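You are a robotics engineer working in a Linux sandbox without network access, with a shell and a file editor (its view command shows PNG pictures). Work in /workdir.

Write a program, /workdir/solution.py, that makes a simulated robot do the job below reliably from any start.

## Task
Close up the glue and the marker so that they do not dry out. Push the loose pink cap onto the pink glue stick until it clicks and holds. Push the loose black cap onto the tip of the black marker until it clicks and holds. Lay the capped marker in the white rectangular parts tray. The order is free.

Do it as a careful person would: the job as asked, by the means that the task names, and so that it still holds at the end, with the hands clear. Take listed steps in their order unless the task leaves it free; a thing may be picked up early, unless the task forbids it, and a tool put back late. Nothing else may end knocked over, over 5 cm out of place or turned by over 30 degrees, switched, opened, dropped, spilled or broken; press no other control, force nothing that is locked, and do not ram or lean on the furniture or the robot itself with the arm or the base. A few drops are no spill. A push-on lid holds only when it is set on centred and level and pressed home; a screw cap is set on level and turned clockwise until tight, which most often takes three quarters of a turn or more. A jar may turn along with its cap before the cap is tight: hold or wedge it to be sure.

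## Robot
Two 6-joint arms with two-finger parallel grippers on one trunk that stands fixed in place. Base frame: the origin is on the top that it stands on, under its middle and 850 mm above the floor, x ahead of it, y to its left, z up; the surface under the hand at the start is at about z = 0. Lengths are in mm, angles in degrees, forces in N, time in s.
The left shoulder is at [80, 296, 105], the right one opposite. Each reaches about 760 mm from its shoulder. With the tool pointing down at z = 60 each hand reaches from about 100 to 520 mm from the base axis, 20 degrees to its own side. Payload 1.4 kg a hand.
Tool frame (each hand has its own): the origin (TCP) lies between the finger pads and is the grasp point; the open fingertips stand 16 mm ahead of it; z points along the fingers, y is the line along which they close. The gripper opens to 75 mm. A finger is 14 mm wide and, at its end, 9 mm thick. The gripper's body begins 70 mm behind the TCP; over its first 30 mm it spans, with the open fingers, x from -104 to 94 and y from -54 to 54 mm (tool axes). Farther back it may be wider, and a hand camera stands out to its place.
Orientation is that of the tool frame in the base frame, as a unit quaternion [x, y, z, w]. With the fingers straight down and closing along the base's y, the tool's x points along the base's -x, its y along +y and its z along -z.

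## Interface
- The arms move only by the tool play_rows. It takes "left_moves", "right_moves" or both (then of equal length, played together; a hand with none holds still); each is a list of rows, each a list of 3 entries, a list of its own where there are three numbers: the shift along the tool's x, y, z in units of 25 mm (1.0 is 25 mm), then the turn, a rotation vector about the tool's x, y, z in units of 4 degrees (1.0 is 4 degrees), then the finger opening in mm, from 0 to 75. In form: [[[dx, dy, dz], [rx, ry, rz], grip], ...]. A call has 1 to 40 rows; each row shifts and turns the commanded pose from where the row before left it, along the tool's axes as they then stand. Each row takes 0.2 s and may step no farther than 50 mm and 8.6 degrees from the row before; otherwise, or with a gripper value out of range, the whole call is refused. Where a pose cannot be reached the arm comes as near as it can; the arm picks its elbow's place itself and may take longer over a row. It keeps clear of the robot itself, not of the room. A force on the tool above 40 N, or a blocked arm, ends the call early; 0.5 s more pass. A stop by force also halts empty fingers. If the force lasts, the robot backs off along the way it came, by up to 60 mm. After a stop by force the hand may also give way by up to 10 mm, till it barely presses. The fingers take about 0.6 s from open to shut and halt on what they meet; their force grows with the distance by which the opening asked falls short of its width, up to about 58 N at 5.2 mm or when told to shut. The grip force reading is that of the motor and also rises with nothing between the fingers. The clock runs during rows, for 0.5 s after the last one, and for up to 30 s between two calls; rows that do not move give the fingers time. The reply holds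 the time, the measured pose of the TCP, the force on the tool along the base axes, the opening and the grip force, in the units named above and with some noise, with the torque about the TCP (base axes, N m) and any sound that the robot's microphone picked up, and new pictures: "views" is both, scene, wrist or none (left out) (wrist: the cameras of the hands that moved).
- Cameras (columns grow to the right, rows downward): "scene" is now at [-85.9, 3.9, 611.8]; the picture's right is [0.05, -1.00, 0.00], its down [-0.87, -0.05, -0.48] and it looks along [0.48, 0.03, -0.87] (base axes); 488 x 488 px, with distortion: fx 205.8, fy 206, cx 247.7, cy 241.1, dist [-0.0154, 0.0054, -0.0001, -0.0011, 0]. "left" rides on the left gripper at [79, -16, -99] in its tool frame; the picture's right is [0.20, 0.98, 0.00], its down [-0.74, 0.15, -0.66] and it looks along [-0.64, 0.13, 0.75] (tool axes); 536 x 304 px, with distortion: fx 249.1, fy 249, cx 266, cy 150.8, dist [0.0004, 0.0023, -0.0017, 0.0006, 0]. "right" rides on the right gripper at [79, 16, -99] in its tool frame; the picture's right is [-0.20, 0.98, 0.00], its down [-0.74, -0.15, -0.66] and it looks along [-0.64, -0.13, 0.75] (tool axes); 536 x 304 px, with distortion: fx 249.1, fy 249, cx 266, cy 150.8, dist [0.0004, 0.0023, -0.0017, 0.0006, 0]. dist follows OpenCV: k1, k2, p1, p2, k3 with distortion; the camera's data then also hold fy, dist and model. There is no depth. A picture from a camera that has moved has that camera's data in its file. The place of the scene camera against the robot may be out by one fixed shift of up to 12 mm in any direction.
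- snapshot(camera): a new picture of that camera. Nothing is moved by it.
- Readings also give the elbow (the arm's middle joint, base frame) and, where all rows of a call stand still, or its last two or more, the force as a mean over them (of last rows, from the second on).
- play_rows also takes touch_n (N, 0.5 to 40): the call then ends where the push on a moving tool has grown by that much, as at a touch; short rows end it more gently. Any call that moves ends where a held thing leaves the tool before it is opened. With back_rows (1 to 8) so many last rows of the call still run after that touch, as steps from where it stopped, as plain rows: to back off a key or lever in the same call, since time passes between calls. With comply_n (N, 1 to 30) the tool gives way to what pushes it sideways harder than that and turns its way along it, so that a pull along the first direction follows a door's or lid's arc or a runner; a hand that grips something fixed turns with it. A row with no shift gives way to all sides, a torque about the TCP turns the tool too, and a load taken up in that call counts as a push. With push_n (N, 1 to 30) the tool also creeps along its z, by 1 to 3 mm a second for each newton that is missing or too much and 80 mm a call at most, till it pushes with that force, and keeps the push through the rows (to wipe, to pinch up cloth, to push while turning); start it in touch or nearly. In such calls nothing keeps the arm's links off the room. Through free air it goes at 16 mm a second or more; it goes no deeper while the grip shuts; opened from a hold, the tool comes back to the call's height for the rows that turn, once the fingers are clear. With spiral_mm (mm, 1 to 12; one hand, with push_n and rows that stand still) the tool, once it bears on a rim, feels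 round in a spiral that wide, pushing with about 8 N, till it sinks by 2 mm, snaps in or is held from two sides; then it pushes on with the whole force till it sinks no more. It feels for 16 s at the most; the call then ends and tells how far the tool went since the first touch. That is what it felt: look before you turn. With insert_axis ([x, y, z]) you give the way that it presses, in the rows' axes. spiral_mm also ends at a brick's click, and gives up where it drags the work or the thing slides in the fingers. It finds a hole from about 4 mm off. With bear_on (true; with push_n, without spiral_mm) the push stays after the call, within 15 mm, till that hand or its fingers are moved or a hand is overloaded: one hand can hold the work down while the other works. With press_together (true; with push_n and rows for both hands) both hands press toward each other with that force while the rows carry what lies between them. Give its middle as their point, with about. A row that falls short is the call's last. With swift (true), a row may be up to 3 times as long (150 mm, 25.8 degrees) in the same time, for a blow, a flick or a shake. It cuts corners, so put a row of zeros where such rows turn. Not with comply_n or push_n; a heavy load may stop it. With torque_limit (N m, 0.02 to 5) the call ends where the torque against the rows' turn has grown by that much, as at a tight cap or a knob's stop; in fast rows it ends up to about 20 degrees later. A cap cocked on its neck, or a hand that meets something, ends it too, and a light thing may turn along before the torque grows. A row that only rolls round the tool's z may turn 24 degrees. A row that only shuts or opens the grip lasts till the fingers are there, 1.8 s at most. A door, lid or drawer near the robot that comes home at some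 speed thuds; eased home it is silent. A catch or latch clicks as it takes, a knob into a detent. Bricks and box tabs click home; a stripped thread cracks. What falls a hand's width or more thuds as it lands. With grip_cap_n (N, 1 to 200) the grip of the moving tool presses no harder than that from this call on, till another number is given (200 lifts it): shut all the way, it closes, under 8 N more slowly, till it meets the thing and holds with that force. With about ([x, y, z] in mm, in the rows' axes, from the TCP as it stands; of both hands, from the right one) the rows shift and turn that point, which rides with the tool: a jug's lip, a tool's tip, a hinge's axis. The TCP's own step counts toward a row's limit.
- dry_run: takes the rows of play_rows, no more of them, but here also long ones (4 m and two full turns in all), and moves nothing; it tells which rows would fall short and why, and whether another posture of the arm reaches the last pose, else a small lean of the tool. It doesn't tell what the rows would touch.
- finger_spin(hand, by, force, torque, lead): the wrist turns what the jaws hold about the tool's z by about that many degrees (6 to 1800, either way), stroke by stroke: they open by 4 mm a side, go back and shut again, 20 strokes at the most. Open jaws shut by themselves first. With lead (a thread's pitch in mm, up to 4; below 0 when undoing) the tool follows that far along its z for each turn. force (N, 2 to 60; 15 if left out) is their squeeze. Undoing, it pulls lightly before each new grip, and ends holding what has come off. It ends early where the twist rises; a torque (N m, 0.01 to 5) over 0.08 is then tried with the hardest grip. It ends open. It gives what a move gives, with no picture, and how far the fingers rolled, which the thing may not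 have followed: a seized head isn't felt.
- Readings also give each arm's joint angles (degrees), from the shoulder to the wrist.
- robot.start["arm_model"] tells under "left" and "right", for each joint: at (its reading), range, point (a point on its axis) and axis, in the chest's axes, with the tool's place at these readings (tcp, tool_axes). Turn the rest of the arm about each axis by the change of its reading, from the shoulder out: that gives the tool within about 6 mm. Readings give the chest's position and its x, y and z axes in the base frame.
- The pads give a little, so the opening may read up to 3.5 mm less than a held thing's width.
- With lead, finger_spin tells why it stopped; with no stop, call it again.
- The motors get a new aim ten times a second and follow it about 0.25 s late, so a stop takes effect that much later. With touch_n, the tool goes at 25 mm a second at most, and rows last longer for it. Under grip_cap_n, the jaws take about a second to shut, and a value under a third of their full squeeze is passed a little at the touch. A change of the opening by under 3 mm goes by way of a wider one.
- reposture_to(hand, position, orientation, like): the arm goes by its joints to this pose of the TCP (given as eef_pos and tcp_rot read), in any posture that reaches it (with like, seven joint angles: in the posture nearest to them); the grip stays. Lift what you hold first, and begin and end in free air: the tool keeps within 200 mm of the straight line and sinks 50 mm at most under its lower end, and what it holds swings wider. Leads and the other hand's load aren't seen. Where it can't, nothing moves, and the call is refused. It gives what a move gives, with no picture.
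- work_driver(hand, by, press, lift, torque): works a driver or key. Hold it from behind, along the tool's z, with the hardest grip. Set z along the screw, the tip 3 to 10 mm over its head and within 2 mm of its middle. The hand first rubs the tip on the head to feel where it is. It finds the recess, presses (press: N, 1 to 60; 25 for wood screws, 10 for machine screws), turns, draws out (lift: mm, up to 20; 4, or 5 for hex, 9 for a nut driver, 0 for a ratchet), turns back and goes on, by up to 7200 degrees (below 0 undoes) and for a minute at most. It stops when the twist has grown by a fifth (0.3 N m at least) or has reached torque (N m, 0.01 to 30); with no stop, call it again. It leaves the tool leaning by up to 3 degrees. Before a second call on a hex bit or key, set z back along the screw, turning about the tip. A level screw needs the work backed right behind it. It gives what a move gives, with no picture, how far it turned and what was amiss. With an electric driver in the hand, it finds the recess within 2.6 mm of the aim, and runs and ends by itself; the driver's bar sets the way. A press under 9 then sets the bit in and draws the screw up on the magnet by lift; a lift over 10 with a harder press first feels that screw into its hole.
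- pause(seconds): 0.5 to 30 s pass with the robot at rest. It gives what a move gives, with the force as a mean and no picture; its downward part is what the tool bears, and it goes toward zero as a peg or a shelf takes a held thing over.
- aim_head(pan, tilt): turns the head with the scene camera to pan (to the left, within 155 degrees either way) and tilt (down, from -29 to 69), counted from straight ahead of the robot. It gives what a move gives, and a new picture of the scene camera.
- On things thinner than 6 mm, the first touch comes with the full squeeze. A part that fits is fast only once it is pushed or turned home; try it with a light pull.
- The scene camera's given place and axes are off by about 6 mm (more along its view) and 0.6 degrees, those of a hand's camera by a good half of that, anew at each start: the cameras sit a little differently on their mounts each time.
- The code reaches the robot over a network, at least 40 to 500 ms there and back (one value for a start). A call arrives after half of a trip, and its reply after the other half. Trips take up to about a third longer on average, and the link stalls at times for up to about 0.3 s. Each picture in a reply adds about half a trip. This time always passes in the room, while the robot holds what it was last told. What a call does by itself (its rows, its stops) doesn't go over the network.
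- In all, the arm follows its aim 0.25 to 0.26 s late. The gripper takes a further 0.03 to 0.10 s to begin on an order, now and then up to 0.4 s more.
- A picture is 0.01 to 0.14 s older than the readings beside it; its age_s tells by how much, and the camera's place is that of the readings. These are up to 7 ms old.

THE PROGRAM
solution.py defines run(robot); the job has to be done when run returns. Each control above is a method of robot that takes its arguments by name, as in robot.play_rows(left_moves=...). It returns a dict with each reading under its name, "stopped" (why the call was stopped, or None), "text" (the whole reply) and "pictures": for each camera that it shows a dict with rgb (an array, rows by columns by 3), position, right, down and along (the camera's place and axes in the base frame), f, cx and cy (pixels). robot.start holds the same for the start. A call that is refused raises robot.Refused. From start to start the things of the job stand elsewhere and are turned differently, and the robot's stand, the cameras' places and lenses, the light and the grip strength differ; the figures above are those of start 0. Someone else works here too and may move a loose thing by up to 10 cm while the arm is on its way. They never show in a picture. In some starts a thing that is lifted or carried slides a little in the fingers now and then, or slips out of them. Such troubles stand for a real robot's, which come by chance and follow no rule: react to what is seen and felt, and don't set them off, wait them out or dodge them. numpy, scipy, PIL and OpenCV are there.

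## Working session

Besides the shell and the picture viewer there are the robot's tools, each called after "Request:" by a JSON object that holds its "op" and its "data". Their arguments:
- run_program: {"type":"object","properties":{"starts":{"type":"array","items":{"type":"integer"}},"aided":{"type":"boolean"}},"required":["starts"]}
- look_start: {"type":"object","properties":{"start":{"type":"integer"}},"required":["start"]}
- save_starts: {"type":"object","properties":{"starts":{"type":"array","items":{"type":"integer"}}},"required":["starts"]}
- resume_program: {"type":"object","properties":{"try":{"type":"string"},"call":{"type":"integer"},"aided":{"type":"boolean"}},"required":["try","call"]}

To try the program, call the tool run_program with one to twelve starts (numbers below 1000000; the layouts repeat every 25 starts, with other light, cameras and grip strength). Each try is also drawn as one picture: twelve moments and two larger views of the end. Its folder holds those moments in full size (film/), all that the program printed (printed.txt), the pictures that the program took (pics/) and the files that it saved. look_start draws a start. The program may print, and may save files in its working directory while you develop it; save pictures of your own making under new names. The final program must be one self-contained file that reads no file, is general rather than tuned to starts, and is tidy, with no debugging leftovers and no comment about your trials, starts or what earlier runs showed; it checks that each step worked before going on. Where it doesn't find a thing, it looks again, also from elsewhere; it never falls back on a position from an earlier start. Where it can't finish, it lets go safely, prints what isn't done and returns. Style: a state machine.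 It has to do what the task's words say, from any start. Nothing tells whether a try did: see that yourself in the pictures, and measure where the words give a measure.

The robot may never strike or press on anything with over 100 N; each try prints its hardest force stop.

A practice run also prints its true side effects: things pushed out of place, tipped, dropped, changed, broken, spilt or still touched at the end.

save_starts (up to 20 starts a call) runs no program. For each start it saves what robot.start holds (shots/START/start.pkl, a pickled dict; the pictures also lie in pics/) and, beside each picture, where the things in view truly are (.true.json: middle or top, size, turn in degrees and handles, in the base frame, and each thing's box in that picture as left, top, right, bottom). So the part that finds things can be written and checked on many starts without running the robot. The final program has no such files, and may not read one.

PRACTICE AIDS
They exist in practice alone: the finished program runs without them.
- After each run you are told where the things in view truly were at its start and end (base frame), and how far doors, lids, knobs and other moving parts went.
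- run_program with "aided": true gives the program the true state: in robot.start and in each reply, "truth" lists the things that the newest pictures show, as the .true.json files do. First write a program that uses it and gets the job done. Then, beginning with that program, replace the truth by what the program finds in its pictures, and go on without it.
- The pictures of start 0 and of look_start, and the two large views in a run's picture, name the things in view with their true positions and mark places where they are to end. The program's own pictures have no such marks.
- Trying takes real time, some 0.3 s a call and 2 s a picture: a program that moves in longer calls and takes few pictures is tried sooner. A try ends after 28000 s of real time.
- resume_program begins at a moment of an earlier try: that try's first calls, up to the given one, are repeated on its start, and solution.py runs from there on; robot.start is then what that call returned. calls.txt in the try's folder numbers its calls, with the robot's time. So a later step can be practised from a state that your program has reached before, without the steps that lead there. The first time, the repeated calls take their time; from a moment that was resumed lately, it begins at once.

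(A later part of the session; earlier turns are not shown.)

```bash
cd /workdir; sed -n 1121,1650p solution.py
```

```text
    def __init__(self, chain, points, low, obstacles, failures=()):
        self.chain, self.points, self.low, self.tree = chain, points, low, cKDTree(obstacles)
        self.failures = failures

    def clearance(self, angles):
        """The least gap between the arm and anything else, for each set of joint angles."""
        points = carry(self.chain.pose(angles), self.points)
        to_base = np.maximum(norm((points - self.chain.base)[..., :2]) - 55, points[..., 2] - 160)
        return np.min([nearest(self.tree, points), points[:, ~self.low, 2].min(1), to_base.min(1),
                       nearest(self.tree, self.chain.spine(angles)[:, 5:], 100) - LINK,
                       self.chain.outreach(angles)], axis=0)

    def reach(self, *stages):
        """The margin to the joints' limits over some stages, each a stack of poses."""
        return np.min([self.chain.solve(poses)[1] for poses in stages], axis=0) / AMPLE_ANGLE

    def narrow(self, margin, *stages):
        """The margins, lowered by the reach, the clearance and the failures at these stages."""
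        margin = np.minimum(margin, self.reach(*stages))
        for poses in stages:
            narrowed(margin, lambda i: self.clearance(self.chain.solve(poses[i])[0]) / AMPLE_GAP)
        for failure in self.failures:
            apart = carry(np.array(stages), 150 * np.eye(3)) - carry(failure, 150 * np.eye(3))
            margin -= 0.4 * np.exp(-(apart ** 2).sum((2, 3)).min(0) / 100 ** 2)
        return margin


class Pair:
    """The room that the two arms leave each other, and each other's cameras."""

    def __init__(self, rig, openings):
        self.chains, self.eyes = rig.chains, {hand: rig.mounts[hand][:3, 3] for hand in HANDS}
        self.trees = {hand: cKDTree(hand_points(hand, openings[hand])) for hand in HANDS}

    def _gap(self, hand, poses, points, limit=50):
        return nearest(self.trees[hand], carry(inverse(poses[hand]), points), limit)

    def clearance(self, poses):
        spines = {hand: chain.spine(chain.solve(poses[hand])[0])
                  for hand, chain in self.chains.items()}
        gaps = [self._gap("right", poses, carry(poses["left"], self.trees["left"].data)),
                norm(spines["left"][:, None] - spines["right"][:, :, None]).min((1, 2)) - 2 * LINK]
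        gaps += [self._gap(hand, poses, spines[OTHER[hand]], 100) - LINK for hand in HANDS]
        return np.min(gaps, axis=0)

    def sight(self, poses, target, axis):
        """The margin by which both cameras see a point on an axis, from above and two sides."""
        rays = {hand: carry(poses[hand], self.eyes[hand]) - target for hand in HANDS}
        sides = [unit(across(ray, axis)) for ray in rays.values()]
        margins = [norm(np.cross(*sides)) / 0.4 - 1]
        for hand, ray in rays.items():
            way = target[..., None, :] + np.linspace(0.15, 1, 16)[:, None] * ray[:, None]
            margins += [unit(ray)[:, 2] / 0.33, self._gap(OTHER[hand], poses, way) / 8 - 0.5]
        return np.min(margins, axis=0)


# ---------------------------------------------------------------- planning

RANDOM = np.random.default_rng(0)
ENOUGH = 0.3  # the least margin of a plan that is carried out
SLACK = 22.0  # how much wider than a thing the fingers open
BERTH = 8.0  # the extra room that is left round the glue stick, which topples easily

# Where a hand waits: out of the way, and with a load where that would fall on bare table.
PARK = {hand: frame(attitude(10 * SIDE[hand], 35), (220, 330 * SIDE[hand], 190)) for hand in HANDS}
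HOLD = {"left": frame(attitude(20, 3), (255, 375, 90)),
        "right": frame(attitude(40, 25), (195, -140, 170))}

# Poses on the way to a grasp, in the frame of the tool at the grasp.
NEAR, BACK, LOOK = offset((0, 0, -35)), offset((0, 0, -70)), offset((35, 0, -110))

# Where along its axis a thing is gripped, and the slant (least, best, most) that its working end
# then has: the angle from the fingers' direction toward the hand's camera.
Grip = collections.namedtuple("Grip", "station sense slants")
GRIPS = {GLUE_CAP: Grip(25, -1, (18, 27, 44)), MARKER_CAP: Grip(25, -1, (18, 30, 70)),
         MARKER: Grip(76, 1, (62, 84, 104)), CLOSED_MARKER: Grip(64, 1, (-180, 105, 180)),
         GLUE: Grip(42, 1, (84, 95, 115)), CLOSED_GLUE: Grip(91, -1, (18, 27, 44))}
STANDABLE = (-50, 60)  # the slants with which a thing can be stood on its working end

# A cap, its body and the two as one. Along the body, the cap's mouth passes the neck's end at
# gate, if it is no more than play off centre, and is home at seat.
Closure = collections.namedtuple("Closure", "cap body closed gate seat play")
GLUE_CLOSURE = Closure(GLUE_CAP, GLUE, CLOSED_GLUE, 87.6, 66.5, 1.2)
MARKER_CLOSURE = Closure(MARKER_CAP, MARKER, CLOSED_MARKER, 108.2, 93.0, 0.8)
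STAND_OFF = 44.0  # between a cap's mouth and its body's tip, before they have been measured

Plan = collections.namedtuple("Plan", "margin pose")


def search(rate, *spans, count=900, rounds=5):
    """The best-rated point within the spans and its rating, by sampling ever closer round it."""
    low, high = np.transpose(spans)
    points = RANDOM.uniform(low, high, (count, len(spans)))
    for step in range(rounds):
        merit = rate(*points.T)
        best = points[np.argsort(-merit)[:8]]
        scatter = RANDOM.normal(size=(min(count // 3, 400), len(spans))) * (high - low) / 10
        points = np.vstack([best, best[RANDOM.integers(8, size=len(scatter))]
                            + scatter * 0.6 ** step]).clip(low, high)
    return merit.max(), best[:1].T


def slant(thing, tool):
    end = GRIPS[thing.shape].sense * thing.axis
    return np.degrees(np.arctan2(dot(end, tool[..., :3, 0]), dot(end, tool[..., :3, 2])))


def misgrip(load):
    """By how many degrees a load's slant lies beyond what is usable; below 0 if it is within."""
    least, _, most = GRIPS[load.shape].slants
    return np.abs(slant(load, np.eye(4)) - (least + most) / 2) - (most - least) / 2


class Planner:
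    """Chooses poses and ways that leave the arms ample room among the things as last seen."""

    def __init__(self, rig, things, clutter):
        self.rig, self.things, self.clutter = rig, things, clutter
        self.goals = {}  # where each hand was last sent
        self.failures = {hand: [] for hand in HANDS}
        self.homes = {}  # where the things that have a place of their own are set down

    def note_failure(self):
        """Have later plans shun the poses to which the hands were last sent."""
        while self.goals:
            hand, goal = self.goals.popitem()
            self.failures[hand].append(goal)

    def load(self, hand):
        return next((thing for thing in self.things.values() if thing.hand == hand), None)

    def on_table(self):
        return [thing for thing in self.things.values() if not thing.hand]

    def rest(self, hand):
        return (HOLD if self.load(hand) else PARK)[hand]

    def _load_points(self, hand):
        load = self.load(hand)
        return load.surface() if load else np.zeros((0, 3))

    def arm(self, hand, pose):
        """The spine of an arm, and points on its hand and load, with its tool at pose."""
        chain, opening = self.rig.chains[hand], self.rig.grip[hand] or self.rig.opening(hand)
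        points = np.vstack([hand_points(hand, opening), self._load_points(hand)])
        return chain.spine(chain.solve(pose)[0][0]), carry(pose, points)

    def _obstacles(self, skip=None, arms=()):
        """Points on all that is about, but for one shape; arms holds pairs of hand and pose."""
        parts = [STAND, self.clutter.points()]
        for thing in self.on_table():
            if thing.shape is not skip:
                parts.append(thing.surface())
                if thing.shape in (GLUE, CLOSED_GLUE):
                    parts.append((thing.surface()[:, None] + BERTH * SPHERE[::5]).reshape(-1, 3))
        for spine, points in itertools.starmap(self.arm, arms):
            parts += [points, (spine[:, None] + LINK * SPHERE).reshape(-1, 3)]
        return np.vstack(parts)

    def _work_space(self, hand, opening, extra, skip=None, alone=True):
        """For work near the table; alone, with the other arm at rest."""
        points = np.vstack([hand_points(hand, opening), extra])
        low = (points[:, 2] > -12) | (np.arange(len(points)) >= len(points) - len(extra))
        arms = [(OTHER[hand], self.rest(OTHER[hand]))] if alone else []
        obstacles = self._obstacles(skip, arms)
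        return Space(self.rig.chains[hand], points, low, obstacles, self.failures[hand])

    def route(self, hand, goal):
        """The poses of a way to goal, bent round what is in between; None if there is none."""
        chain, other, self.goals[hand] = self.rig.chains[hand], OTHER[hand], goal
        obstacles = self._obstacles(arms=[(other, self.rig.tool(other))])
        own = self.arm(hand, np.eye(4))[1]
        space = Space(chain, own, np.zeros(len(own), bool), obstacles)
        ends = chain.solve([self.rig.command[hand], goal])[0]
        share = np.linspace(0, 1, 20)[:, None]
        first, last = space.clearance(ends)
        wanted = np.minimum(first + 200 * share, last + 200 * (1 - share)).clip(None, 38)[:, 0]

        def way(*bends, share=share):
            bend = np.sin(np.pi * share).clip(0) ** 0.8 * np.transpose(bends)[:, None]
            return (ends[0] + share * (ends[1] - ends[0]) + bend).clip(*(chain.range + (1, -1)).T)

        def gaps(*bends):
            return space.clearance(way(*bends).reshape(-1, 6)).reshape(-1, len(share))

        def rate(*bends):
            lack = (wanted - gaps(*bends)).clip(0)
            heights = chain.pose(way(*bends).reshape(-1, 6))[:, 2, 3].reshape(lack.shape)
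            rise = (heights.max(1) - heights[:, [0, -1]].max(1)) * bool(self.load(hand))
            return -lack.max(1) - lack.mean(1) - norm(np.transpose(bends)) / 8 - rise / 12

        bends = np.zeros((6, 1))
        if rate(*bends) < -6:
            bends = max((rate(*bends)[0], bends), search(rate, *[(-35, 35)] * 6, count=90),
                        key=lambda found: found[0])[1]
        if gaps(*bends).min() < min(6, first - 2):
            return None
        count = int((np.abs(ends[1] - ends[0]) + 2 * np.abs(bends[:, 0])).max() / 3.5) + 2
        poses = chain.pose(way(*bends, share=np.linspace(0, 1, count)[:, None])[0])
        return [*poses[1:-1], goal]

    def _grasping(self, shape, hand, usable=True):
        """A function that gives the grasps of a thing at some yaws and pitches, with margins.

        A usable grasp is one to work with or, where a lying thing offers none, one to stand it
        up with. Any other only has to let the thing be laid down: it may slide along and lean.
        """
        station, _, (least, best, most) = GRIPS[shape]
        sight_line = np.outer(np.linspace(0.3, 1, 6), self.rig.mounts[hand][:3, 3])
        space = self._work_space(hand, 2 * shape.radius + SLACK, sight_line, skip=shape)

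        def grasps(thing, yaw, pitch, slide=0.0, lean=0.0):
            if thing.upright:
                rot, depth = attitude(yaw, pitch), 8
                place = thing.middle * (1, 1, 0) + station * Z
            else:
                yaw = bearing(thing.axis) + 180 * (yaw > 0)
                rot = about(thing.axis, lean) @ attitude(yaw, pitch)
                raised = (shape.radius + SLACK / 2 + 3) * np.abs(rot[..., 2, 1])
                depth = (19 - pitch / 18 - shape.radius + raised) / np.cos(np.radians(pitch))
                middle = shape.barrel / 2
                place = thing.point(station if usable else middle + slide * (middle - 10))
            poses = frame(rot, place - times(depth, rot[..., 2]))
            found = slant(thing, poses)
            if not usable:
                fits, cost = True, np.abs(pitch - (28 if thing.upright else 5)) / 150
                cost += slide ** 2 / 8 + np.abs(lean) / 60
            elif most < STANDABLE[1] and not thing.upright:
                spare = np.minimum(found - STANDABLE[0], STANDABLE[1] - found)
                fits, cost = spare > 0, (5 - spare).clip(0) / 50
            else:
                fits, cost = (least < found) & (found < most), np.abs(found - best) / 150
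            margin = np.where(fits, 1.0, -9.0)
            return space.narrow(margin, poses, poses @ NEAR, poses @ LOOK) - cost, poses
        return grasps

    def grasp(self, thing, hand, usable=True):
        grasps = self._grasping(thing.shape, hand, usable)
        spans = [(-180, 180), (-32, 46)] + [(-1, 1), (-18, 18)] * (not usable)
        margin, best = search(lambda *p: grasps(thing, *p)[0], *spans, count=450 * len(spans))
        return Plan(margin, grasps(thing, *best)[1][0])

    def viewing(self, hand, point, outward, reach):
        """A tool pose at which the hand's camera faces a point from a side and a distance."""
        eye = self.rig.mounts[hand][:3, 3]
        aim = eye - reach * unit(eye)
        space = self._work_space(hand, 75, np.outer(np.linspace(0.3, 1, 6), eye))

        def viewings(yaw, pitch, lean):
            poses = pinned(attitude(yaw, pitch, lean), aim, point)
            rays = unit(carry(poses, eye) - point)
            tips = carry(poses, space.points)[..., 2].min(1)
            margins = [rays @ outward / 0.3 - 1.4, rays[:, 2] / 0.2 - 1.5, tips / 12 - 1]
            margin = space.narrow(np.min(margins, axis=0).clip(None, 1), poses, poses @ BACK)
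            return margin - np.abs(lean) / 300, poses

        margin, best = search(lambda *p: viewings(*p)[0], (-180, 180), (-20, 40), (-30, 30),
                              count=2000)
        return Plan(margin, viewings(*best)[1][0])

    def setting(self, hand, taker=None):
        """A tool pose that sets the hand's load on the table, where the taker can grasp it.

        The load is stood up if that can be done, or else laid down. It may be let go at an
        incline from which it sinks onto its foot or its side.
        """
        load = self.load(hand)
        shape = load.shape
        space = self._work_space(hand, 2 * shape.radius + SLACK, load.surface())
        grasps = taker and self._grasping(shape, taker)
        steady = 0.62 * np.degrees(np.arctan(2 * shape.radius / shape.length))
        home, leash = (self.homes[shape], 100) if shape in self.homes else ((290, 40, 0), 1200)

        def settings(upright, x, y, yaw, incline, *grasp):
            place = times(x, X) + times(y, Y)
            if upright:
                tilt = incline * steady / 45
                thing = Thing(shape, frame(about(Z, yaw), place))
                lift = shape.radius * np.abs(np.sin(np.radians(tilt)))
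                released = Thing(shape, thing.pose @ frame(about(Y, tilt), times(lift, Z)))
            else:
                thing = lying(shape, place + shape.radius * Z, yaw)
                lift = shape.length / 2 * np.abs(np.sin(np.radians(incline)))
                released = lying(shape, thing.middle + times(lift, Z), yaw, incline)
            poses = released.pose @ inverse(load.pose)
            sunk = (-carry(poses, space.points[space.low])[..., 2].min(1)).clip(0)
            poses = shifted(poses, times(sunk, Z))
            taken = taker and not (upright and shape is GLUE)
            margin = grasps(thing, *grasp)[0] if taken else np.ones(len(x))
            margin = space.narrow(margin, poses, poses @ NEAR, poses @ LOOK)
            crowding = (140 - nearest(space.tree, place[:, None], 140)) / 150
            cost = crowding + norm(place - home) / leash + (incline / 85) ** 2
            return margin - cost, poses, cost

        for upright in (False,) if shape in (MARKER, CLOSED_MARKER) else (True, False):
            _, best = search(lambda *p: settings(upright, *p)[0], (150, 420), (-250, 260),
                             (-180, 180), (-45, 45), (-180, 180), (-32, 46), count=8000)
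            merit, poses, cost = settings(upright, *best)
            if merit + cost > 1.5 * ENOUGH:
                break
        return Plan((merit + cost)[0], poses[0])

    def laying(self, hand):
        """A tool pose that holds the hand's load just over the floor of the tray."""
        load, tray = self.load(hand), self.things[TRAY]
        radius, half = load.shape.radius, load.shape.length / 2
        space = self._work_space(hand, 2 * radius + SLACK / 2, np.zeros((0, 3)))

        def layings(x, y, yaw, incline, roll, drop):
            height = Tray.FLOOR + radius + drop + half * np.abs(np.sin(np.radians(incline)))
            thing = lying(load.shape, np.column_stack([x, y, height]), yaw, incline)
            poses = tray.pose @ thing.pose @ frame(about(Z, roll), 0 * Z) @ inverse(load.pose)
            spare = Tray.spare(thing)
            tips = carry(poses, space.points[space.low])[..., 2].min(1) - Tray.FLOOR
            margin = np.minimum(spare / 10, tips + 0.5).clip(None, 1)
            margin = space.narrow(margin, poses, poses @ NEAR, poses @ LOOK)
            return margin - (height - Tray.FLOOR - radius) / 60, poses

        margin, best = search(lambda *p: layings(*p)[0], (-5, 5), (-15, 15), (-180, 180),
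                              (-20, 20), (-40, 40), (3, 14), count=6000, rounds=7)
        return Plan(margin, layings(*best)[1][0])

    def reaches_stick(self, hand):
        """Whether a hand could put the pink cap on the stick where that stands."""
        mouth = about(Y, 30) @ Z
        cap = Thing(GLUE_CAP, axis_frame(-mouth, 8 * Z + GRIPS[GLUE_CAP].station * mouth, Y), hand)
        planner = Planner(self.rig, {**self.things, GLUE_CAP: cap}, self.clutter)
        return planner.meeting(GLUE_CLOSURE, count=5000, rounds=5).margin > ENOUGH

    def meeting(self, closure, count=20000, rounds=9):
        """Tool poses at which the cap stands off the tip of its body, seen by both cameras.

        A body that is held comes to meet the cap. One that stands is watched by the free hand.
        """
        cap, body = self.things[closure.cap], self.things[closure.body]
        hand, other, tip = cap.hand, OTHER[cap.hand], body.shape.length
        openings = {hand: 2 * cap.shape.radius, other: 2 * body.shape.radius if body.hand else 75}
        pair = Pair(self.rig, openings)
        spaces = {
            hand: self._work_space(hand, openings[hand] + SLACK, cap.surface(), body.shape, False),
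            other: self._work_space(other, openings[other], self._load_points(other), None, False)}
        eye, least_gap = self.rig.mounts[other][:3, 3], AMPLE_GAP * (0.5 if body.hand else 1.3)

        def held(x, y, z, yaw, incline, roll):
            poses = (lying(body.shape, np.column_stack([x, y, z]), yaw, incline).pose
                     @ frame(about(Z, roll), 0 * Z))
            under = carry(poses, [tip / 2 * Z, (tip + STAND_OFF) * Z]) * (1, 1, 0) + 50 * Z
            crowding = (170 - nearest(spaces[other].tree, under[:, :, None], 170).mean(1)) / 350
            return poses, poses @ inverse(body.pose), z / 800 + crowding

        def standing(yaw, pitch, lean, reach, dip):
            rot = attitude(yaw, pitch, lean)
            aim = eye - times(reach, about(Y, dip) @ unit(eye))
            return body.pose, frame(rot, body.point(tip) - dot(rot, aim[:, None])), reach / 500

        def meetings(roll, *where):
            place, other_poses, cost = (held if body.hand else standing)(*where)
            far, seated = ({other: other_poses,
                            hand: place @ frame(about(Z, roll), height * Z) @ inverse(cap.pose)}
                           for height in (tip + STAND_OFF, closure.seat))
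            target = np.broadcast_to(carry(place, closure.seat * Z), (len(roll), 3))
            axis = np.broadcast_to(place[..., :3, 2], target.shape)
            margin = np.minimum(spaces[other].reach(other_poses), 1)
            margin = np.minimum(margin, spaces[hand].reach(far[hand], seated[hand]))

            def some(poses, i):
                return {side: poses[side][i] for side in HANDS}

            narrowed(margin, lambda i: pair.sight(some(seated, i), target[i], axis[i]))
            narrowed(margin, lambda i: pair.clearance(some(far, i)) / AMPLE_GAP - 0.4)
            narrowed(margin, lambda i: pair.clearance(some(seated, i)) / least_gap)
            margin = spaces[other].narrow(margin, other_poses)
            margin = spaces[hand].narrow(margin, far[hand], seated[hand], seated[hand] @ BACK)
            return margin - cost, far, cost

        spans = ([(220, 420), (-130, 220), (70, 200), (-180, 180), (-40, 50), (-100, 100)]
                 if body.hand else [(-130, 130), (10, 48), (-25, 25), (160, 300), (-12, 12)])
        _, best = search(lambda *p: meetings(*p)[0], (-180, 180), *spans,
                         count=count, rounds=rounds)
        merit, far, cost = meetings(*best)
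        return Plan((merit + cost)[0], {side: far[side][0] for side in HANDS})


# ---------------------------------------------------------------- skills

OVER_BARE_TABLE = {hand: frame(attitude(-55 * SIDE[hand], 8), (276, 221 * SIDE[hand], 160))
                   for hand in HANDS}
ASIDE = {hand: frame(attitude(70 * SIDE[hand], 40), (130, 500 * SIDE[hand], 240)) for hand in HANDS}
PEERING = {hand: frame(attitude(-40 * SIDE[hand], 18), (230, 160 * SIDE[hand], 195))
           for hand in HANDS}

# The cameras that search the table, in turn, and where the hands go for it.
LOOKOUTS = ((["scene"], {}), (["scene"], PARK), (["scene"], ASIDE), (["scene", *HANDS], PEERING))
SURE = 0.6  # the merit of a find that ends the search
HOLLOW = {MARKER_CAP: 1.6, GLUE_CAP: 1.1}  # the hollowness between a closed and an open end

# How a cap is pressed, in turn: the force (N), and its tilt across and about the fingers' line.
PRESSINGS = [*itertools.product((5, 9, 13, 18), [0], [0]),
             *itertools.product([18], (0, 3, -3), (-4, -8, -4, 0, 4, 8, 4, 0))]


class Skills:
    """What the hands can do with the things. Each skill checks itself and raises Setback."""

    def __init__(self, robot):
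        self.rig = Rig(robot)
        self.things = {}
        self.planner = Planner(self.rig, self.things, Clutter())
        self.ways_out = {}  # for a hand at work, the pose to which it can back off
        self.misses = []  # look-alikes, and finds that a hand's camera did not bear out
        self.last_places = {}  # where each thing was last seen from close by, or held

    # -- seeing

    def calibrate(self):
        """Find each hand camera's place on its tool from pictures of its fingers."""
        rig = self.rig
        rig.play({hand: line(rig.command[hand], OVER_BARE_TABLE[hand]) for hand in HANDS})
        wide = {hand: rig.view(hand) for hand in HANDS}
        rig.grip.update(dict.fromkeys(HANDS, 25.0))
        rig.play({hand: [rig.command[hand]] for hand in HANDS})
        for hand in HANDS:
            rig.mounts[hand], support = calibrate_mount([wide[hand], rig.view(hand)])
        rig.grip.update(dict.fromkeys(HANDS, 75.0))
        rig.play({hand: line(rig.command[hand], PARK[hand]) for hand in HANDS})

    def _sight(self, camera):
        view = self.rig.view(camera)
        hidden = view.covered(STAND, 18)
        for hand in HANDS:
            spine, points = self.planner.arm(hand, self.rig.tool(hand))
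            if hand != camera:
                hidden |= view.covered(spine, LINK + 15) | view.covered(spine[5:7], ELBOW)
            hidden |= view.covered(points, 8 if hand == camera else 14)
        return Sight(view, hidden)

    def _candidates(self, sight, shape):
        """Rated places of a thing in a picture, and its last place: likely, if that is hidden."""
        known, found = self.things.get(shape), []
        if known:
            hidden = sight.shows(sight.view.project(known.surface())).mean() < 0.7
            found.append((SURE + 0.1 if hidden else 0.4, known))
        for merit, thing in sight.find(shape):
            if merit > 0.15:
                merit += 0.15 * (thing.upright != (shape in (MARKER, CLOSED_MARKER)))
                merit += 0.1 * bool(known and known.matches(thing))
                merit -= 0.15 * sum(map(thing.matches, self.misses))
                strayed = norm(thing.middle - self.last_places.get(shape, thing.middle))
                found.append((merit - np.interp(strayed, (200, 550), (0, 0.35)), thing))
        return found

    def _settle(self, candidates, shapes):
        """Give each shape its likeliest place that no other has. Returns their merits."""
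        merits = {}
        for shape in shapes:
            self.things.pop(shape, None)
        for merit, thing in sorted(candidates, key=lambda entry: -entry[0]):
            if merit > 0.35 and thing.shape not in self.things and not self._taken(thing):
                self.things[thing.shape], merits[thing.shape] = thing, merit
        return merits

    def _taken(self, thing):
        return any(other.distance(thing.surface()).min() < -3 or other.distance(thing.middle) < 8
                   for other in self.planner.on_table() if TRAY not in (other.shape, thing.shape))

    def survey(self, shapes):
        """Find things from the head. While one is in doubt, move the arms and look again."""
        candidates = []
        for cameras, poses in LOOKOUTS:
            for hand, pose in poses.items():
                if poses is PEERING or not self.planner.load(hand):
                    with contextlib.suppress(Blocked):
                        self.travel(hand, pose)
            for camera in cameras:
                sight = self._sight(camera)
                for shape in shapes:
                    candidates += self._candidates(sight, shape)
                merits = self._settle(candidates, shapes)
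                unsure = [shape for shape in shapes if merits.get(shape, 0) < SURE]
                if camera == "scene":
                    self.planner.clutter.update(sight, self.planner.on_table())
            if not unsure:
                break
        if not self.misses and not unsure:
            self.misses += 3 * [thing for merit, thing in candidates
                                if thing.shape is not TRAY and not self._taken(thing)]

    def measure(self, hands, shapes, doubt):
        """Fit things to new pictures of these hands' cameras."""
        things = [self.things[shape] for shape in shapes]
        others = [thing for thing in self.planner.on_table() if thing not in things]
        fit = best_fit(list(map(self.rig.view, hands)), things, doubt, self.rig.errors, others)
        for i, thing in enumerate(things):
            if not any(fit.sees(hand, i) for hand in hands):
                if not thing.hand:
                    self.misses.append(self.things.pop(thing.shape))
                raise Setback(f"the {thing.shape.name} is not where it was expected")
        self.rig.errors.update(fit.errors)
        self.things.update(zip(shapes, fit.things))
        self.last_places.update((thing.shape, thing.middle) for thing in fit.placed)
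        return fit

    # -- moving

    def check_load(self, hand):
        load = self.planner.load(hand)
        if load:
            self.last_places[load.shape] = self.rig.tool(hand)[:3, 3] * (1, 1, 0)
            if abs(self.rig.opening(hand) - 2 * load.shape.radius) > 5:
                del self.things[load.shape]
                raise Setback(f"the {load.shape.name} is not in the {hand} hand")

    def travel(self, hand, goal):
        if np.allclose(self.rig.command[hand], goal):
            return
        route = self.planner.route(hand, goal)
        if route is None:
            raise Blocked(f"the {hand} hand has no free way")
        self.rig.errors[hand] = np.zeros(6)
        self.rig.move(hand, *route)
        self.check_load(hand)

    def back_off(self, hand):
        if hand in self.ways_out:
            self.rig.move(hand, *self.ways_out.pop(hand), step=20)

    def park(self, hand):
        self.back_off(hand)
        self.travel(hand, self.planner.rest(hand))
```

```bash
cd /workdir; sed -n 1651,2160p solution.py
```

```text
    def approach(self, hand, pose, shapes):
        """Bring the tool by sight to a pose that was planned for the first of these things."""
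        rig, shape = self.rig, shapes[0]
        relative = inverse(self.things[shape].pose) @ pose
        self.park(OTHER[hand])
        self.travel(hand, pose @ LOOK)
        self.measure([hand], shapes, 30)
        self.ways_out[hand] = [rig.command[hand]]
        if rig.steer(hand, self.things[shape].pose @ relative @ NEAR, 2, 25) > HELD_BACK:
            raise Setback(f"something is in the way to the {shape.name}")
        self.measure([hand], shapes, 7)
        self.ways_out[hand].insert(0, rig.command[hand])
        rig.steer(hand, self.things[shape].pose @ relative)
        return relative

    def _watch(self, point, outward, reach):
        """Bring an empty hand's camera to face a point. Returns that hand, or None."""
        free = [hand for hand in HANDS if not self.planner.load(hand)]
        plans = {hand: self.planner.viewing(hand, point, outward, reach) for hand in free}
        hand = max(plans, key=lambda hand: plans[hand].margin)
        if plans[hand].margin < ENOUGH:
            return None
        self.rig.grip[hand] = 75.0
        self.park(OTHER[hand])
        self.back_off(hand)
        self.travel(hand, plans[hand].pose @ BACK)
        self.ways_out[hand] = [self.rig.command[hand]]
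        return hand

    def examine(self, shape):
        """See from close by how a cap stands or lies, and which of its ends is open.

        Returns False if no empty hand gets near it.
        """
        place = self.things[shape].middle * (1, 1, 0)
        hand = self._watch(place, Z, 185)
        if not hand:
            return False
        self.things[shape] = find_posture(self.rig.view(hand), shape, place)
        cap, = self.measure([hand], [shape], 30).things
        hollow = {}
        for height, outward in ((shape.length, cap.axis), (0.0, -cap.axis))[:2 - cap.upright]:
            hand = self._watch(cap.point(height), outward, 175)
            if hand:
                self.measure([hand], [shape], 30)
                self.rig.steer(hand, self.rig.command[hand] @ inverse(BACK), within=3, step=25)
                hollow[height] = self.measure([hand], [shape], 8).hollowness(height)
        if not any(hollow.values()):
            raise Setback(f"no end of the {shape.name} can be seen")
        if (hollow.get(shape.length) or HOLLOW[shape]) > (hollow.get(0.0) or HOLLOW[shape]):
            self.things[shape] = self.things[shape].flipped()
        return True

    def pick(self, shape, hand, pose):
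        rig = self.rig
        rig.grip[hand] = 2 * shape.radius + SLACK
        relative = self.approach(hand, shifted(pose, 4 * Z), [shape])
        for _ in range(3):
            thing, = self.measure([hand], [shape], 4).placed
            if norm((thing.pose @ relative - rig.true_tool(hand))[:3, 3]) < 2.5:
                break
            rig.steer(hand, thing.pose @ relative)
        rig.lower(hand, 4)
        if abs(pose[2, 1]) > 0.08:  # a leaning hand gets deeper once its lower finger has come in
            rig.set_grip(hand, 2 * shape.radius + 7)
            rig.lower(hand, 4)
        held = Thing(shape, inverse(rig.true_tool(hand)) @ thing.pose)
        rig.set_grip(hand, 0)
        pose = axis_frame(unit(across(held.axis, Y)), across(held.point(0), Y), -Z)
        self.things[shape] = Thing(shape, pose, hand)
        self.check_load(hand)
        self.back_off(hand)
        self.check_load(hand)
        self.measure([hand], [shape], 6)

    def let_go(self, hand, slack=SLACK):
        """Open the fingers on a load that rests on something, and back off."""
        load = self.planner.load(hand)
        self.things[load.shape] = Thing(load.shape, self.rig.true_tool(hand) @ load.pose)
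        self.rig.set_grip(hand, 2 * load.shape.radius + slack)
        self.back_off(hand)

    def lay_in_tray(self, hand, pose):
        self.approach(hand, shifted(pose, 4 * Z), [TRAY, CLOSED_MARKER])
        self.rig.lower(hand, 4)
        self.let_go(hand, SLACK / 2)
        marker = self.things[CLOSED_MARKER]
        middle = marker.middle * (1, 1, 0) + (Tray.FLOOR + marker.shape.radius) * Z
        self.things[CLOSED_MARKER] = lying(CLOSED_MARKER, middle, bearing(marker.axis))
        self.rig.set_grip(hand, 75)
        self.measure([hand], [CLOSED_MARKER, TRAY], 15)

    def set_down(self, hand, pose):
        """Lower the load to the table at a tool pose, and let go."""
        self.park(OTHER[hand])
        self.travel(hand, pose @ NEAR)
        self.ways_out[hand] = [pose @ NEAR, pose @ LOOK]
        self.rig.steer(hand, shifted(pose, 22 * Z), within=2)
        self.rig.move(hand, shifted(self.rig.command[hand], -8 * Z))
        self.rig.lower(hand, 38)
        self.let_go(hand)

    # -- capping

    def _cap_pose(self, closure, height):
        """The tool pose at which the cap is in line with its body, its mouth at this height."""
        cap, body = (self.placed(shape) for shape in closure[:2])
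        tool = self.rig.true_tool(self.things[closure.cap].hand)
        return shifted(swung(tool, turn_between(cap.axis, body.axis), cap.point(0)),
                       body.point(height) - cap.point(0))

    def placed(self, shape):
        thing = self.things[shape]
        return Thing(shape, self.rig.true_tool(thing.hand) @ thing.pose) if thing.hand else thing

    def _mouth(self, closure):
        """The height of the cap's mouth along its body, its shift off the axis and its tilt."""
        cap, body = (self.placed(shape) for shape in closure[:2])
        shift = cap.point(0) - body.point(0)
        return shift @ body.axis, across(shift, body.axis), angle_between(cap.axis, body.axis)

    def _gauge(self, closure, doubt=4):
        """Measure cap and body with both cameras. Returns how many of these four views are good."""
        for hand in HANDS:
            self.check_load(hand)
        fit = self.measure(HANDS, closure[:2], doubt)
        return sum(fit.sees(hand, i) for hand in HANDS for i in (0, 1))

    def _gauged_mouth(self, closure):
        if self._gauge(closure) < 4 and self._gauge(closure, 12) < 3:
            raise Setback(f"the {closure.cap.name} is not seen from both sides")
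        return self._mouth(closure)

    def meet(self, closure, poses):
        """Bring the hands to their poses, and the cap nearer till both cameras see both things."""
        rig, hand, tip = self.rig, self.things[closure.cap].hand, closure.body.length
        if not self.things[closure.body].hand:
            rig.grip[OTHER[hand]] = 75.0
        self.park("left")
        for side in ("right", "left"):
            self.travel(side, poses[side])
        self.ways_out[hand], doubt = [poses[hand]], 45
        for gap in (26, 16, 12, 8, 8, 8, 8):
            views = self._gauge(closure, doubt)
            if views == 4:
                return
            if views == 3:
                doubt = 20
            elif doubt > 20:
                rig.errors.update({side: np.zeros(6) for side in HANDS})
            rig.steer(hand, self._cap_pose(closure, tip + gap), step=8)
        raise Setback(f"the {closure.cap.name} is not seen from both sides")

    def _check_room(self, closure):
        """Make sure that the hands will not touch, as they do once a load has slid too far."""
        rig, hand = self.rig, self.things[closure.cap].hand
        poses = {hand: self._cap_pose(closure, closure.seat),
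                 OTHER[hand]: rig.true_tool(OTHER[hand])}
        pair = Pair(rig, {side: rig.opening(side) for side in HANDS})
        if pair.clearance({side: pose[None] for side, pose in poses.items()}) < 6:
            raise Setback("the hands are in each other's way")

    def _line_up(self, closure, aim, play):
        """Steer the cap by sight till it is in line with its body, its mouth at a height."""
        for _ in range(5):
            self._check_room(closure)
            self.rig.steer(self.things[closure.cap].hand, self._cap_pose(closure, aim), 0.7, 6)
            height, off, tilt = self._gauged_mouth(closure)
            if abs(height - aim) < 3 and norm(off) < play and tilt < 3 + play:
                return
        if abs(height - aim) > 4 or norm(off) > 2 * play:
            raise Setback(f"the {closure.cap.name} does not line up")

    def _nudge(self, closure, height, lead):
        hand = self.things[closure.cap].hand
        self.rig.move(hand, self.rig.aimed(hand, shifted(self._cap_pose(closure, height), lead)))

    def _creep(self, closure, aim, lead=0 * Z):
        """Slide the cap, led off the axis by a shift, in short steps to a height or to a jam."""
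        asked = self._mouth(closure)[0]
        for _ in range(20):
            height, off, _ = self._mouth(closure)
            if height < aim + 1 or height > asked + 4.5:
                break
            step = 0 if norm(off - lead) > closure.play and 1 < height - closure.gate < 3 else 2
            self._nudge(closure, height - step, lead)
            asked -= step
        return self._gauged_mouth(closure)[0]

    def slide_on(self, closure):
        """Bring the cap in line with its body and slide it on, nearly to its seat.

        A cap that catches on the neck's end is drawn back and led the other way next time. On a
        body that is held, and so cannot topple, it is first edged toward the middle.
        """
        hand, tip, past = self.things[closure.cap].hand, closure.body.length, closure.gate - 2.5
        self.ways_out[hand] = [self.rig.aimed(hand, self._cap_pose(closure, tip + STAND_OFF))]
        self.rig.clicked, lead = False, 0 * Z
        self._line_up(closure, tip + 14, 3.0)
        for _ in range(5):
            self._line_up(closure, tip + 6, 1.5)
            if self._creep(closure, closure.gate + 4) > closure.gate + 7.5:
                break
            height = self._creep(closure, closure.gate - 6, lead)
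            miss = self._mouth(closure)[1]
            for _ in range(4 * bool(self.things[closure.body].hand)):
                if height > past:
                    self._nudge(closure, height - 0.5, -0.4 * self._mouth(closure)[1])
                    height = self._gauged_mouth(closure)[0]
            if height <= past:
                self._creep(closure, closure.seat + 4)
                if self.rig.clicked or self._mouth(closure)[2] < 7:
                    return
            lead = (0.5 * lead - 0.7 * miss).clip(-2, 2)
        raise Setback(f"the {closure.cap.name} does not go on")

    def _ease(self, goals, rows=5):
        self.rig.play({hand: [between(self.rig.command[hand], goal, (i + 1) / rows)
                              for i in range(rows)] for hand, goal in goals.items()})

    def press_home(self, closure):
        """Press ever harder, then rock the cap too, till it clicks. See that it stays home."""
        rig, cap, body = self.rig, self.things[closure.cap], self.things[closure.body]
        seated = {cap.hand: rig.aimed(cap.hand, self._cap_pose(closure, closure.seat))}
        pushes = {cap.hand: (cap.point(0), -cap.axis)}
        if body.hand:
            seated[body.hand] = rig.command[body.hand]
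            pushes[body.hand] = (body.point(closure.seat), body.axis)

        def push(force, sway, nod):
            rot = about(np.cross(Y, cap.axis), sway) @ about(Y, nod)
            poses = {**seated, cap.hand: seated[cap.hand] @ pinned(rot, cap.point(0), cap.point(0))}
            self._ease({hand: rig.chains[hand].braced(poses[hand], point, force * way)
                        for hand, (point, way) in pushes.items()})
            for hand in pushes:
                self.check_load(hand)

        for force, *tilt in PRESSINGS:
            if not rig.clicked:
                push(force, *tilt)
            if rig.clicked:
                break
        push(1, *tilt)
        if self._gauged_mouth(closure)[0] > closure.seat + 4 or not rig.clicked:
            raise Setback(f"the {closure.cap.name} does not click and hold")

    def hand_over(self, closure):
        """Leave the capped thing where it stands or in one hand, and back off with the other."""
        cap, body = self.things.pop(closure.cap), self.things.pop(closure.body)
        closed, giver = Thing(closure.closed, body.pose, body.hand), cap.hand
        if body.hand and closure is GLUE_CLOSURE:
            closed = Thing(closure.closed, cap.pose @ offset(-closure.seat * Z), cap.hand)
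            giver = body.hand
        self.things[closure.closed] = closed
        self.ways_out[giver] = [self.rig.command[giver] @ BACK]
        self.rig.set_grip(giver, 2 * closure.body.radius + SLACK)
        self.park(giver)


# ---------------------------------------------------------------- the job

State = enum.Enum("State", "PREPARE SURVEY CHOOSE EXAMINE PICK SET_DOWN MEET SLIDE_ON PRESS "
                           "HAND_OVER LAY RECOVER GIVE_UP DONE")
MOST_RECOVERIES = 24  # for each of the two closures


class Job:
    """The state machine. Each state is the method of its name, which returns the next state."""

    def __init__(self, robot):
        self.skills = Skills(robot)
        self.things, self.planner = self.skills.things, self.skills.planner
        self.closures = [MARKER_CLOSURE, GLUE_CLOSURE]  # those not given up
        self.closed = []  # those that clicked and held
        self.laid = False  # whether a hand's camera saw the marker lie in the tray
        self.examined = {}  # the caps on the table of which it is known how they stand or lie
        self.inspected = False  # whether nothing was handled since the last survey
        self.recoveries = self.attempts = 0  # attempts: at capping, since the last pick
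        self.closure = self.shape = self.hand = self.pose = self.taker = None  # the work in hand

    def run(self):
        state = State.PREPARE
        while state is not State.DONE:
            try:
                state = getattr(self, state.name.lower())()
            except (Setback, self.skills.rig.robot.Refused, ValueError) as why:
                print(f"{state.name}: {why}")
                self.planner.note_failure()
                state = State.RECOVER
            if state is State.RECOVER:
                self.recoveries += 1
                if self.recoveries > MOST_RECOVERIES:
                    state = State.GIVE_UP

    def prepare(self):
        self.skills.calibrate()
        return State.SURVEY

    def survey(self):
        shapes = [TRAY]
        for closure in (MARKER_CLOSURE, GLUE_CLOSURE):
            shapes += [closure.closed] if closure in self.closed else closure[:2]
        shapes = [s for s in shapes if s not in self.things or not self.things[s].hand]
        self.skills.survey(shapes)
        for cap in (MARKER_CAP, GLUE_CAP):
            known, found = self.examined.pop(cap, None), self.things.get(cap)
            if known and found and norm(found.middle - known.middle) < 25:
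                self.examined[cap] = self.things[cap] = known
            elif found and found.upright and not self.recoveries:
                self.examined[cap] = found
        if GLUE in self.things and self.things[GLUE].upright and not self.things[GLUE].hand:
            self.planner.homes[CLOSED_GLUE] = self.things[GLUE].point(0)
        self.inspected = True
        return State.CHOOSE

    def _within_walls(self):
        pose = inverse(self.things[TRAY].pose) @ self.things[CLOSED_MARKER].pose
        return Tray.spare(Thing(CLOSED_MARKER, pose)) > -2

    def _free(self, first="left"):
        return [hand for hand in (first, OTHER[first]) if not self.planner.load(hand)]

    def _tray_hand(self):
        return "left" if self.things[TRAY].middle[1] > 0 else "right"

    def _finished(self, closure):
        thing = self.things.get(closure.closed)
        if not thing or thing.hand:
            return False
        if closure is GLUE_CLOSURE:
            return thing.upright
        tray = self.things.get(TRAY)
        return tray and (tray.distance(thing.middle) < 5 if self.laid else self._within_walls())

    def choose(self):
        """Take the next step on the first unfinished closure, with nothing else in the hands."""
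        closure = self.closure = next(itertools.filterfalse(self._finished, self.closures), None)
        for hand in HANDS:
            load = self.planner.load(hand)
            if load and not (closure and load.shape in closure[:3]):
                self.hand, self.taker = hand, None
                return State.SET_DOWN
        if not closure:
            return State.DONE if self.inspected else State.RECOVER
        shapes = [closure.closed] if closure in self.closed else closure[:2]
        for shape in [*shapes, TRAY] if CLOSED_MARKER in shapes else shapes:
            if shape not in self.things:
                return self._clear_view(shape)
        if closure not in self.closed:
            return self._gather()
        thing = self.things[closure.closed]
        if thing.hand:
            self.hand, self.taker = thing.hand, None
            return State.LAY if closure is MARKER_CLOSURE else State.SET_DOWN
        if closure is GLUE_CLOSURE:
            return self._fetch([thing], self._free())
        self.laid = False
        return self._fetch([thing], self._free(self._tray_hand()))

    def _clear_view(self, shape):
        """With a thing not found, empty the hands, so that both can go out of the way."""
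        for hand in HANDS:
            if self.planner.load(hand):
                self.hand = self.taker = hand
                return State.SET_DOWN
        self.recoveries += 3
        raise Setback(f"the {shape.name} is nowhere to be seen")

    def _gather(self):
        """Get the cap in hand, and its body too, unless that is a glue stick that stands."""
        body, cap = self.things[self.closure.body], self.things[self.closure.cap]
        if not cap.hand and cap.shape not in self.examined:
            return State.EXAMINE
        if not cap.hand and not cap.upright:
            return self._fetch([cap], self._free("right"))
        for load in (cap, body):
            if load.hand and misgrip(load) > 6:
                self.hand = self.taker = load.hand
                return State.SET_DOWN
        if body.shape is GLUE and body.upright and not body.hand:
            if cap.hand:
                return State.MEET
            hands = list(filter(self.planner.reaches_stick, self._free("right")))
            return self._fetch([cap], hands) if hands else self._relocate(body, "right")
        parts = [thing for thing in (body, cap) if not thing.hand]
        return self._fetch(parts, self._free()) if parts else State.MEET

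    def _fetch(self, things, hands):
        """Share the things out among these hands. One that is awkward is first set elsewhere."""
        options = []
        for order in itertools.permutations(hands, len(things)):
            options.append([(self.planner.grasp(thing, hand), thing, hand)
                            for thing, hand in zip(things, order)])
            if min(plan.margin for plan, _, _ in options[-1]) > ENOUGH:
                return self._begin_pick(*options[-1][0])
        _, thing, taker = min(options[0], key=lambda entry: entry[0].margin)
        others = [entry for option in options for entry in option if entry[1] is not thing]
        return self._relocate(thing, taker, others)

    def _relocate(self, thing, taker, others=()):
        """Take up a thing anyhow, to set it down for the taker. Failing that, clear the way."""
        free = self._free()
        plan, hand = max(((self.planner.grasp(thing, hand, usable=False), hand) for hand in free),
                         key=lambda entry: entry[0].margin)
        others = [entry for entry in others
                  if entry[0].margin > ENOUGH and thing.distance(entry[1].middle) < 130]
        if plan.margin > ENOUGH or (plan.margin > 0 and not others):
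            return self._begin_pick(plan, thing, hand, taker)
        if others:
            return self._begin_pick(*others[0])
        if len(free) == 1:
            self.hand = self.taker = OTHER[free[0]]
            return State.SET_DOWN
        raise Setback(f"no hand can grasp the {thing.shape.name}")

    def _begin_pick(self, plan, thing, hand, taker=None):
        self.pose, self.shape, self.hand, self.taker = plan.pose, thing.shape, hand, taker
        return State.PICK

    def examine(self):
        cap = self.closure.cap
        if self.skills.examine(cap):
            self.examined[cap] = self.things[cap]
            return State.CHOOSE
        if len(self._free()) < 2:
            return self._clear_view(cap)
        self.skills.misses.append(self.things.pop(cap))
        raise Setback(f"the {cap.name} cannot be seen from close by")

    def pick(self):
        self.inspected, self.attempts = False, 0
        self.examined.pop(self.shape, None)
        self.skills.pick(self.shape, self.hand, self.pose)
        return State.SET_DOWN if self.taker else State.CHOOSE

    def set_down(self):
        load = self.planner.load(self.hand)
        plan = self.planner.setting(self.hand, self.taker)
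        if plan.margin < 0:
            raise Setback(f"there is no place for the {load.shape.name}")
        self.skills.set_down(self.hand, plan.pose)
        return State.RECOVER

    def meet(self):
        """With no room to meet, or after two attempts, a load is set down to be taken anew."""
        cap, body = self.things[self.closure.cap], self.things[self.closure.body]
        self.inspected, self.attempts = False, self.attempts + 1
        plan = self.planner.meeting(self.closure)
        if plan.margin > ENOUGH and self.attempts <= 2:
            self.skills.meet(self.closure, plan.pose)
            return State.SLIDE_ON
        awkward = body.hand and misgrip(body) > (0 if plan.margin > ENOUGH else misgrip(cap))
        self.hand = self.taker = (body if awkward else cap).hand
        return State.SET_DOWN

    def slide_on(self):
        self.skills.slide_on(self.closure)
        return State.PRESS

    def press(self):
        self.skills.press_home(self.closure)
        return State.HAND_OVER

    def hand_over(self):
        self.closed.append(self.closure)
        self.skills.hand_over(self.closure)
        return State.CHOOSE

    def lay(self):
        self.inspected = False
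        self.taker = self._tray_hand()
        plan = self.planner.laying(self.hand)
        if plan.margin < ENOUGH:
            return State.SET_DOWN
        self.skills.lay_in_tray(self.hand, plan.pose)
        self.laid = self._within_walls()
        return State.CHOOSE

    def recover(self):
        for hand in sorted(HANDS, key=lambda hand: hand not in self.skills.ways_out):
            self.skills.check_load(hand)
            if not self.planner.load(hand):
                self.skills.rig.grip[hand] = max(self.skills.rig.grip[hand], 40)
            with contextlib.suppress(Blocked):
                self.skills.park(hand)
        calibrated = all(mount is not None for mount in self.skills.rig.mounts.values())
        return State.SURVEY if calibrated else State.PREPARE

    def give_up(self):
        """Say what is left undone, and go on: to set down what the hands hold, and to the rest."""
        if not self.closures:
            print("Not done: the hands could not be emptied and parked.")
            return State.DONE
        closure = self.closure if self.closure in self.closures else self.closures[0]
        self.closures.remove(closure)
        self.recoveries = 0
        if closure not in self.closed:
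            print(f"Not done: the {closure.cap.name} is not on the {closure.body.name}.")
        if closure is MARKER_CLOSURE:
            print("Not done: the capped marker was not seen to lie in the tray.")
        elif closure in self.closed:
            print("Not done: the capped glue stick was not seen to stand on the table.")
        return State.RECOVER


def run(robot):
    Job(robot).run()
```

```bash
cd /workdir; cat dev/dbg.py; ls runs | tail -15; awk 'length>100' solution.py | wc -l; python -m pyflakes solution.py 2>&1 | head; grep -h -i "mount\|calib" runs/03[6-9]*/printed.txt | head -10
```

```text
import pickle, time
np.set_printoptions(precision=2, suppress=True, linewidth=200)
def drawfit(F, v, s=2, size=(200, 170), gamma=0.8, label=''):
    view = F.views[v]; allp = []
    for (vv, t), (points, edges, normals, w) in F.found.items():
        if vv != v or not len(points): continue
        px = view.project(carry(F.placed[t].pose, points), F._eye(F.tools, v))
        good = (np.abs(((px-edges)*normals).sum(1)) < 1.1) & (w > .2)
        allp += list(zip(px, good))
    P = np.array([a[0] for a in allp]) if allp else np.array([[268, 152.]])
    c = ((P.min(0)+P.max(0))/2).clip(0, view.size)
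    wh = np.array(size).astype(int)
    o = np.round(c-wh/2).astype(int)
    im = cv2.copyMakeBorder((255*(view.rgb[..., ::-1]/255)**gamma).astype(np.uint8), 300, 300, 300, 300, 0)[o[1]+300:o[1]+300+wh[1], o[0]+300:o[0]+300+wh[0]]
    im = cv2.resize(im, None, fx=s, fy=s, interpolation=cv2.INTER_CUBIC)
    for p, g in allp:
        cv2.circle(im, tuple(int(round(a)) for a in (p-o+.5)*s-.5), 1, (0, 255, 0) if g else (255, 0, 0), -1)
    cv2.putText(im, label, (3, 14), 0, 0.5, (0, 255, 255), 1)
    return im
def truth(r, name):
    for th in r.get('truth', []):
        if th['name'] == name: return th
FITS = []
_fit_init = Fit.__init__
def _logged(self, views, things, doubt, errors, *a, **k):
    t0 = time.time()
    errors0 = {h: e.copy() for h, e in errors.items()}
    _fit_init(self, views, things, doubt, errors, *a, **k)
    n = len(FITS); FITS.append(0)
    print('  fit', n, [t.shape.name for t in things], doubt, ' '.join('%s%d:%.2f/%d' % (h[0], t, s, self.count[h, t]) for (h, t), s in self.support.items()),
          ' '.join('%s%s' % (h[0], e.round(1)) for h, e in self.errors.items()), '%.1fs' % (time.time()-t0))
    for v in range(len(views)):
        cv2.imwrite('fit%03d%s.png' % (n, views[v].hand[0]), drawfit(self, v, label='%d %s' % (n, views[v].hand)))
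    pickle.dump(dict(views=[dict(rgb=v.rgb.astype(np.uint8), f=v.focus[0], fy=v.focus[1], cx=v.centre[0], cy=v.centre[1], dist=v.dist, position=v.pose[:3, 3], right=v.pose[:3, 0], down=v.pose[:3, 1], along=v.pose[:3, 2], hand=v.hand, tool=v.tool, mount=v.mount, opening=v.opening) for v in views],
                     things=[(t.shape.name, t.pose, t.hand) for t in things], doubt=doubt, errors=errors0, out=[(t.shape.name, t.pose, t.hand) for t in self.things], out_errors=self.errors,
                     others=[(t.shape.name, t.pose, t.hand) for t in self.others]), open('fit%03d.pkl' % n, 'wb'))
Fit.__init__ = _logged
LOG = []; LIMIT = [1100]
_play = Rig.play
def _play_logged(self, paths, *a, **k):
    try: _play(self, paths, *a, **k)
    finally:
        r = {key: v for key, v in self.reply.items() if key != 'pictures'}
        LOG.append((r, {h: p.copy() for h, p in self.command.items()}, list(paths)))
        pickle.dump(LOG, open('log.pkl', 'wb'))
        extra = [l for l in r['text'].split('\n') if not l.startswith(('left', 'right', 'chest', 'head', 'time_s', 'stops so far', 'stopped in'))]
        if r['time_s'] > LIMIT[0]: raise SystemExit
        if extra or r['stopped']: print('  !', r['time_s'], r['stopped'], extra)
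Rig.play = _play_logged
def _after(cls, name, note):
    f = getattr(cls, name)
    def g(self, *a, **k):
        out = f(self, *a, **k); note(self, out, *a, **k); return out
    setattr(cls, name, g)
def _before(cls, name, note):
    f = getattr(cls, name)
    def g(self, *a, **k):
        note(self, *a, **k); return f(self, *a, **k)
    setattr(cls, name, g)
for _s in State:
    if _s is not State.DONE: _before(Job, _s.name.lower(), lambda self, n=_s.name: print(n))
CAM = ['']
_before(Skills, '_sight', lambda self, c: CAM.__setitem__(0, c))
_after(Skills, '_settle', lambda self, m, *a: print("  found", CAM[0], [(t.shape.name, round(float(m[s]), 2), t.middle.round().tolist(), t.axis.round(1).tolist()) for s, t in self.things.items() if s in m]))
_after(Planner, 'grasp', lambda self, p, t, h, usable=True: print('  plan' if usable else '  anyhow', round(float(p.margin), 2), t.shape.name, h[0], 's%d' % slant(t, p.pose)))
_after(Planner, 'setting', lambda self, p, h, *a: print('  plan', round(float(p.margin), 2), p.pose[:3, 3].round(), 'tilt', angle_between((p.pose @ self.load(h).pose)[:3, 2], Z).round(), 's%d' % slant(self.load(h), np.eye(4))))
_after(Planner, 'laying', lambda self, p, h: print('  plan', round(float(p.margin), 2), p.pose[:3, 3].round()))
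_after(Planner, 'meeting', lambda self, p, c, **k: print('  reach' if k else '  plan', round(float(p.margin), 2), [q[:3, 3].round() for q in p.pose.values()], [round(float(slant(self.things[s], np.eye(4)))) for s in c[:2] if self.things[s].hand]))
def _m(self, c):
    m = self._mouth(c); return np.round([m[0], norm(m[1]), m[2]], 1)
_after(Skills, '_gauge', lambda self, n, c, *a: print('  mouth', _m(self, c)))
_after(Skills, '_nudge', lambda self, n, c, *a: print('  creep', *_m(self, c)[:2]))
_after(Skills, '_ease', lambda self, n, g: print('  press', self.rig.clicked, [self.rig.reply[h + '_wrist_force'] for h in g]))
_after(Fit, 'hollowness', lambda self, v, h: print('  hollow', len(FITS) - 1, h, round(v or 0, 2)))
_after(Job, 'lay', lambda self, s: s is State.CHOOSE and print('  spare', round(float(Tray.spare(Thing(CLOSED_MARKER, inverse(self.things[TRAY].pose) @ self.things[CLOSED_MARKER].pose))), 1)))
_after(Job, 'run', lambda self, _: print('end', 'DONE' if len(self.closures) == 2 else 'FAILED', 't%d' % self.skills.rig.reply['time_s']))
_after(Rig, 'steer', lambda self, m, *a, **k: m > 4.5 and print('  short', round(float(m), 1)))
_lower = Rig.lower
def _lower_logged(self, hand, depth):
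    n, z = len(LOG), self.tool(hand)[2, 3]; _lower(self, hand, depth)
    for r, _, _ in LOG[n:]:
        print('  lower', round(z - r[hand + '_eef_pos'][2], 1), r[hand + '_wrist_force'][2]); z = r[hand + '_eef_pos'][2]
Rig.lower = _lower_logged
import builtins
_lines = []
def print(*a):
    _lines.append(' '.join(str(x) for x in a)); open('trace.txt', 'a').write(_lines[-1] + '\n')
_run = run
def run(robot):
    try: _run(robot)
    except SystemExit: print('end TIME')
    finally:
        builtins.print(' | '.join(l[:45] for l in _lines if not l.startswith((' ', 'mount')) and not l.isupper())[-400:])
038_start92
038_start94
038_start95
039_start108
039_start109
039_start110
039_start111
039_start112
039_start113
039_start114
039_start115
039_start116
039_start117
039_start119
039_start120
0
python3.13: No module named pyflakes
```

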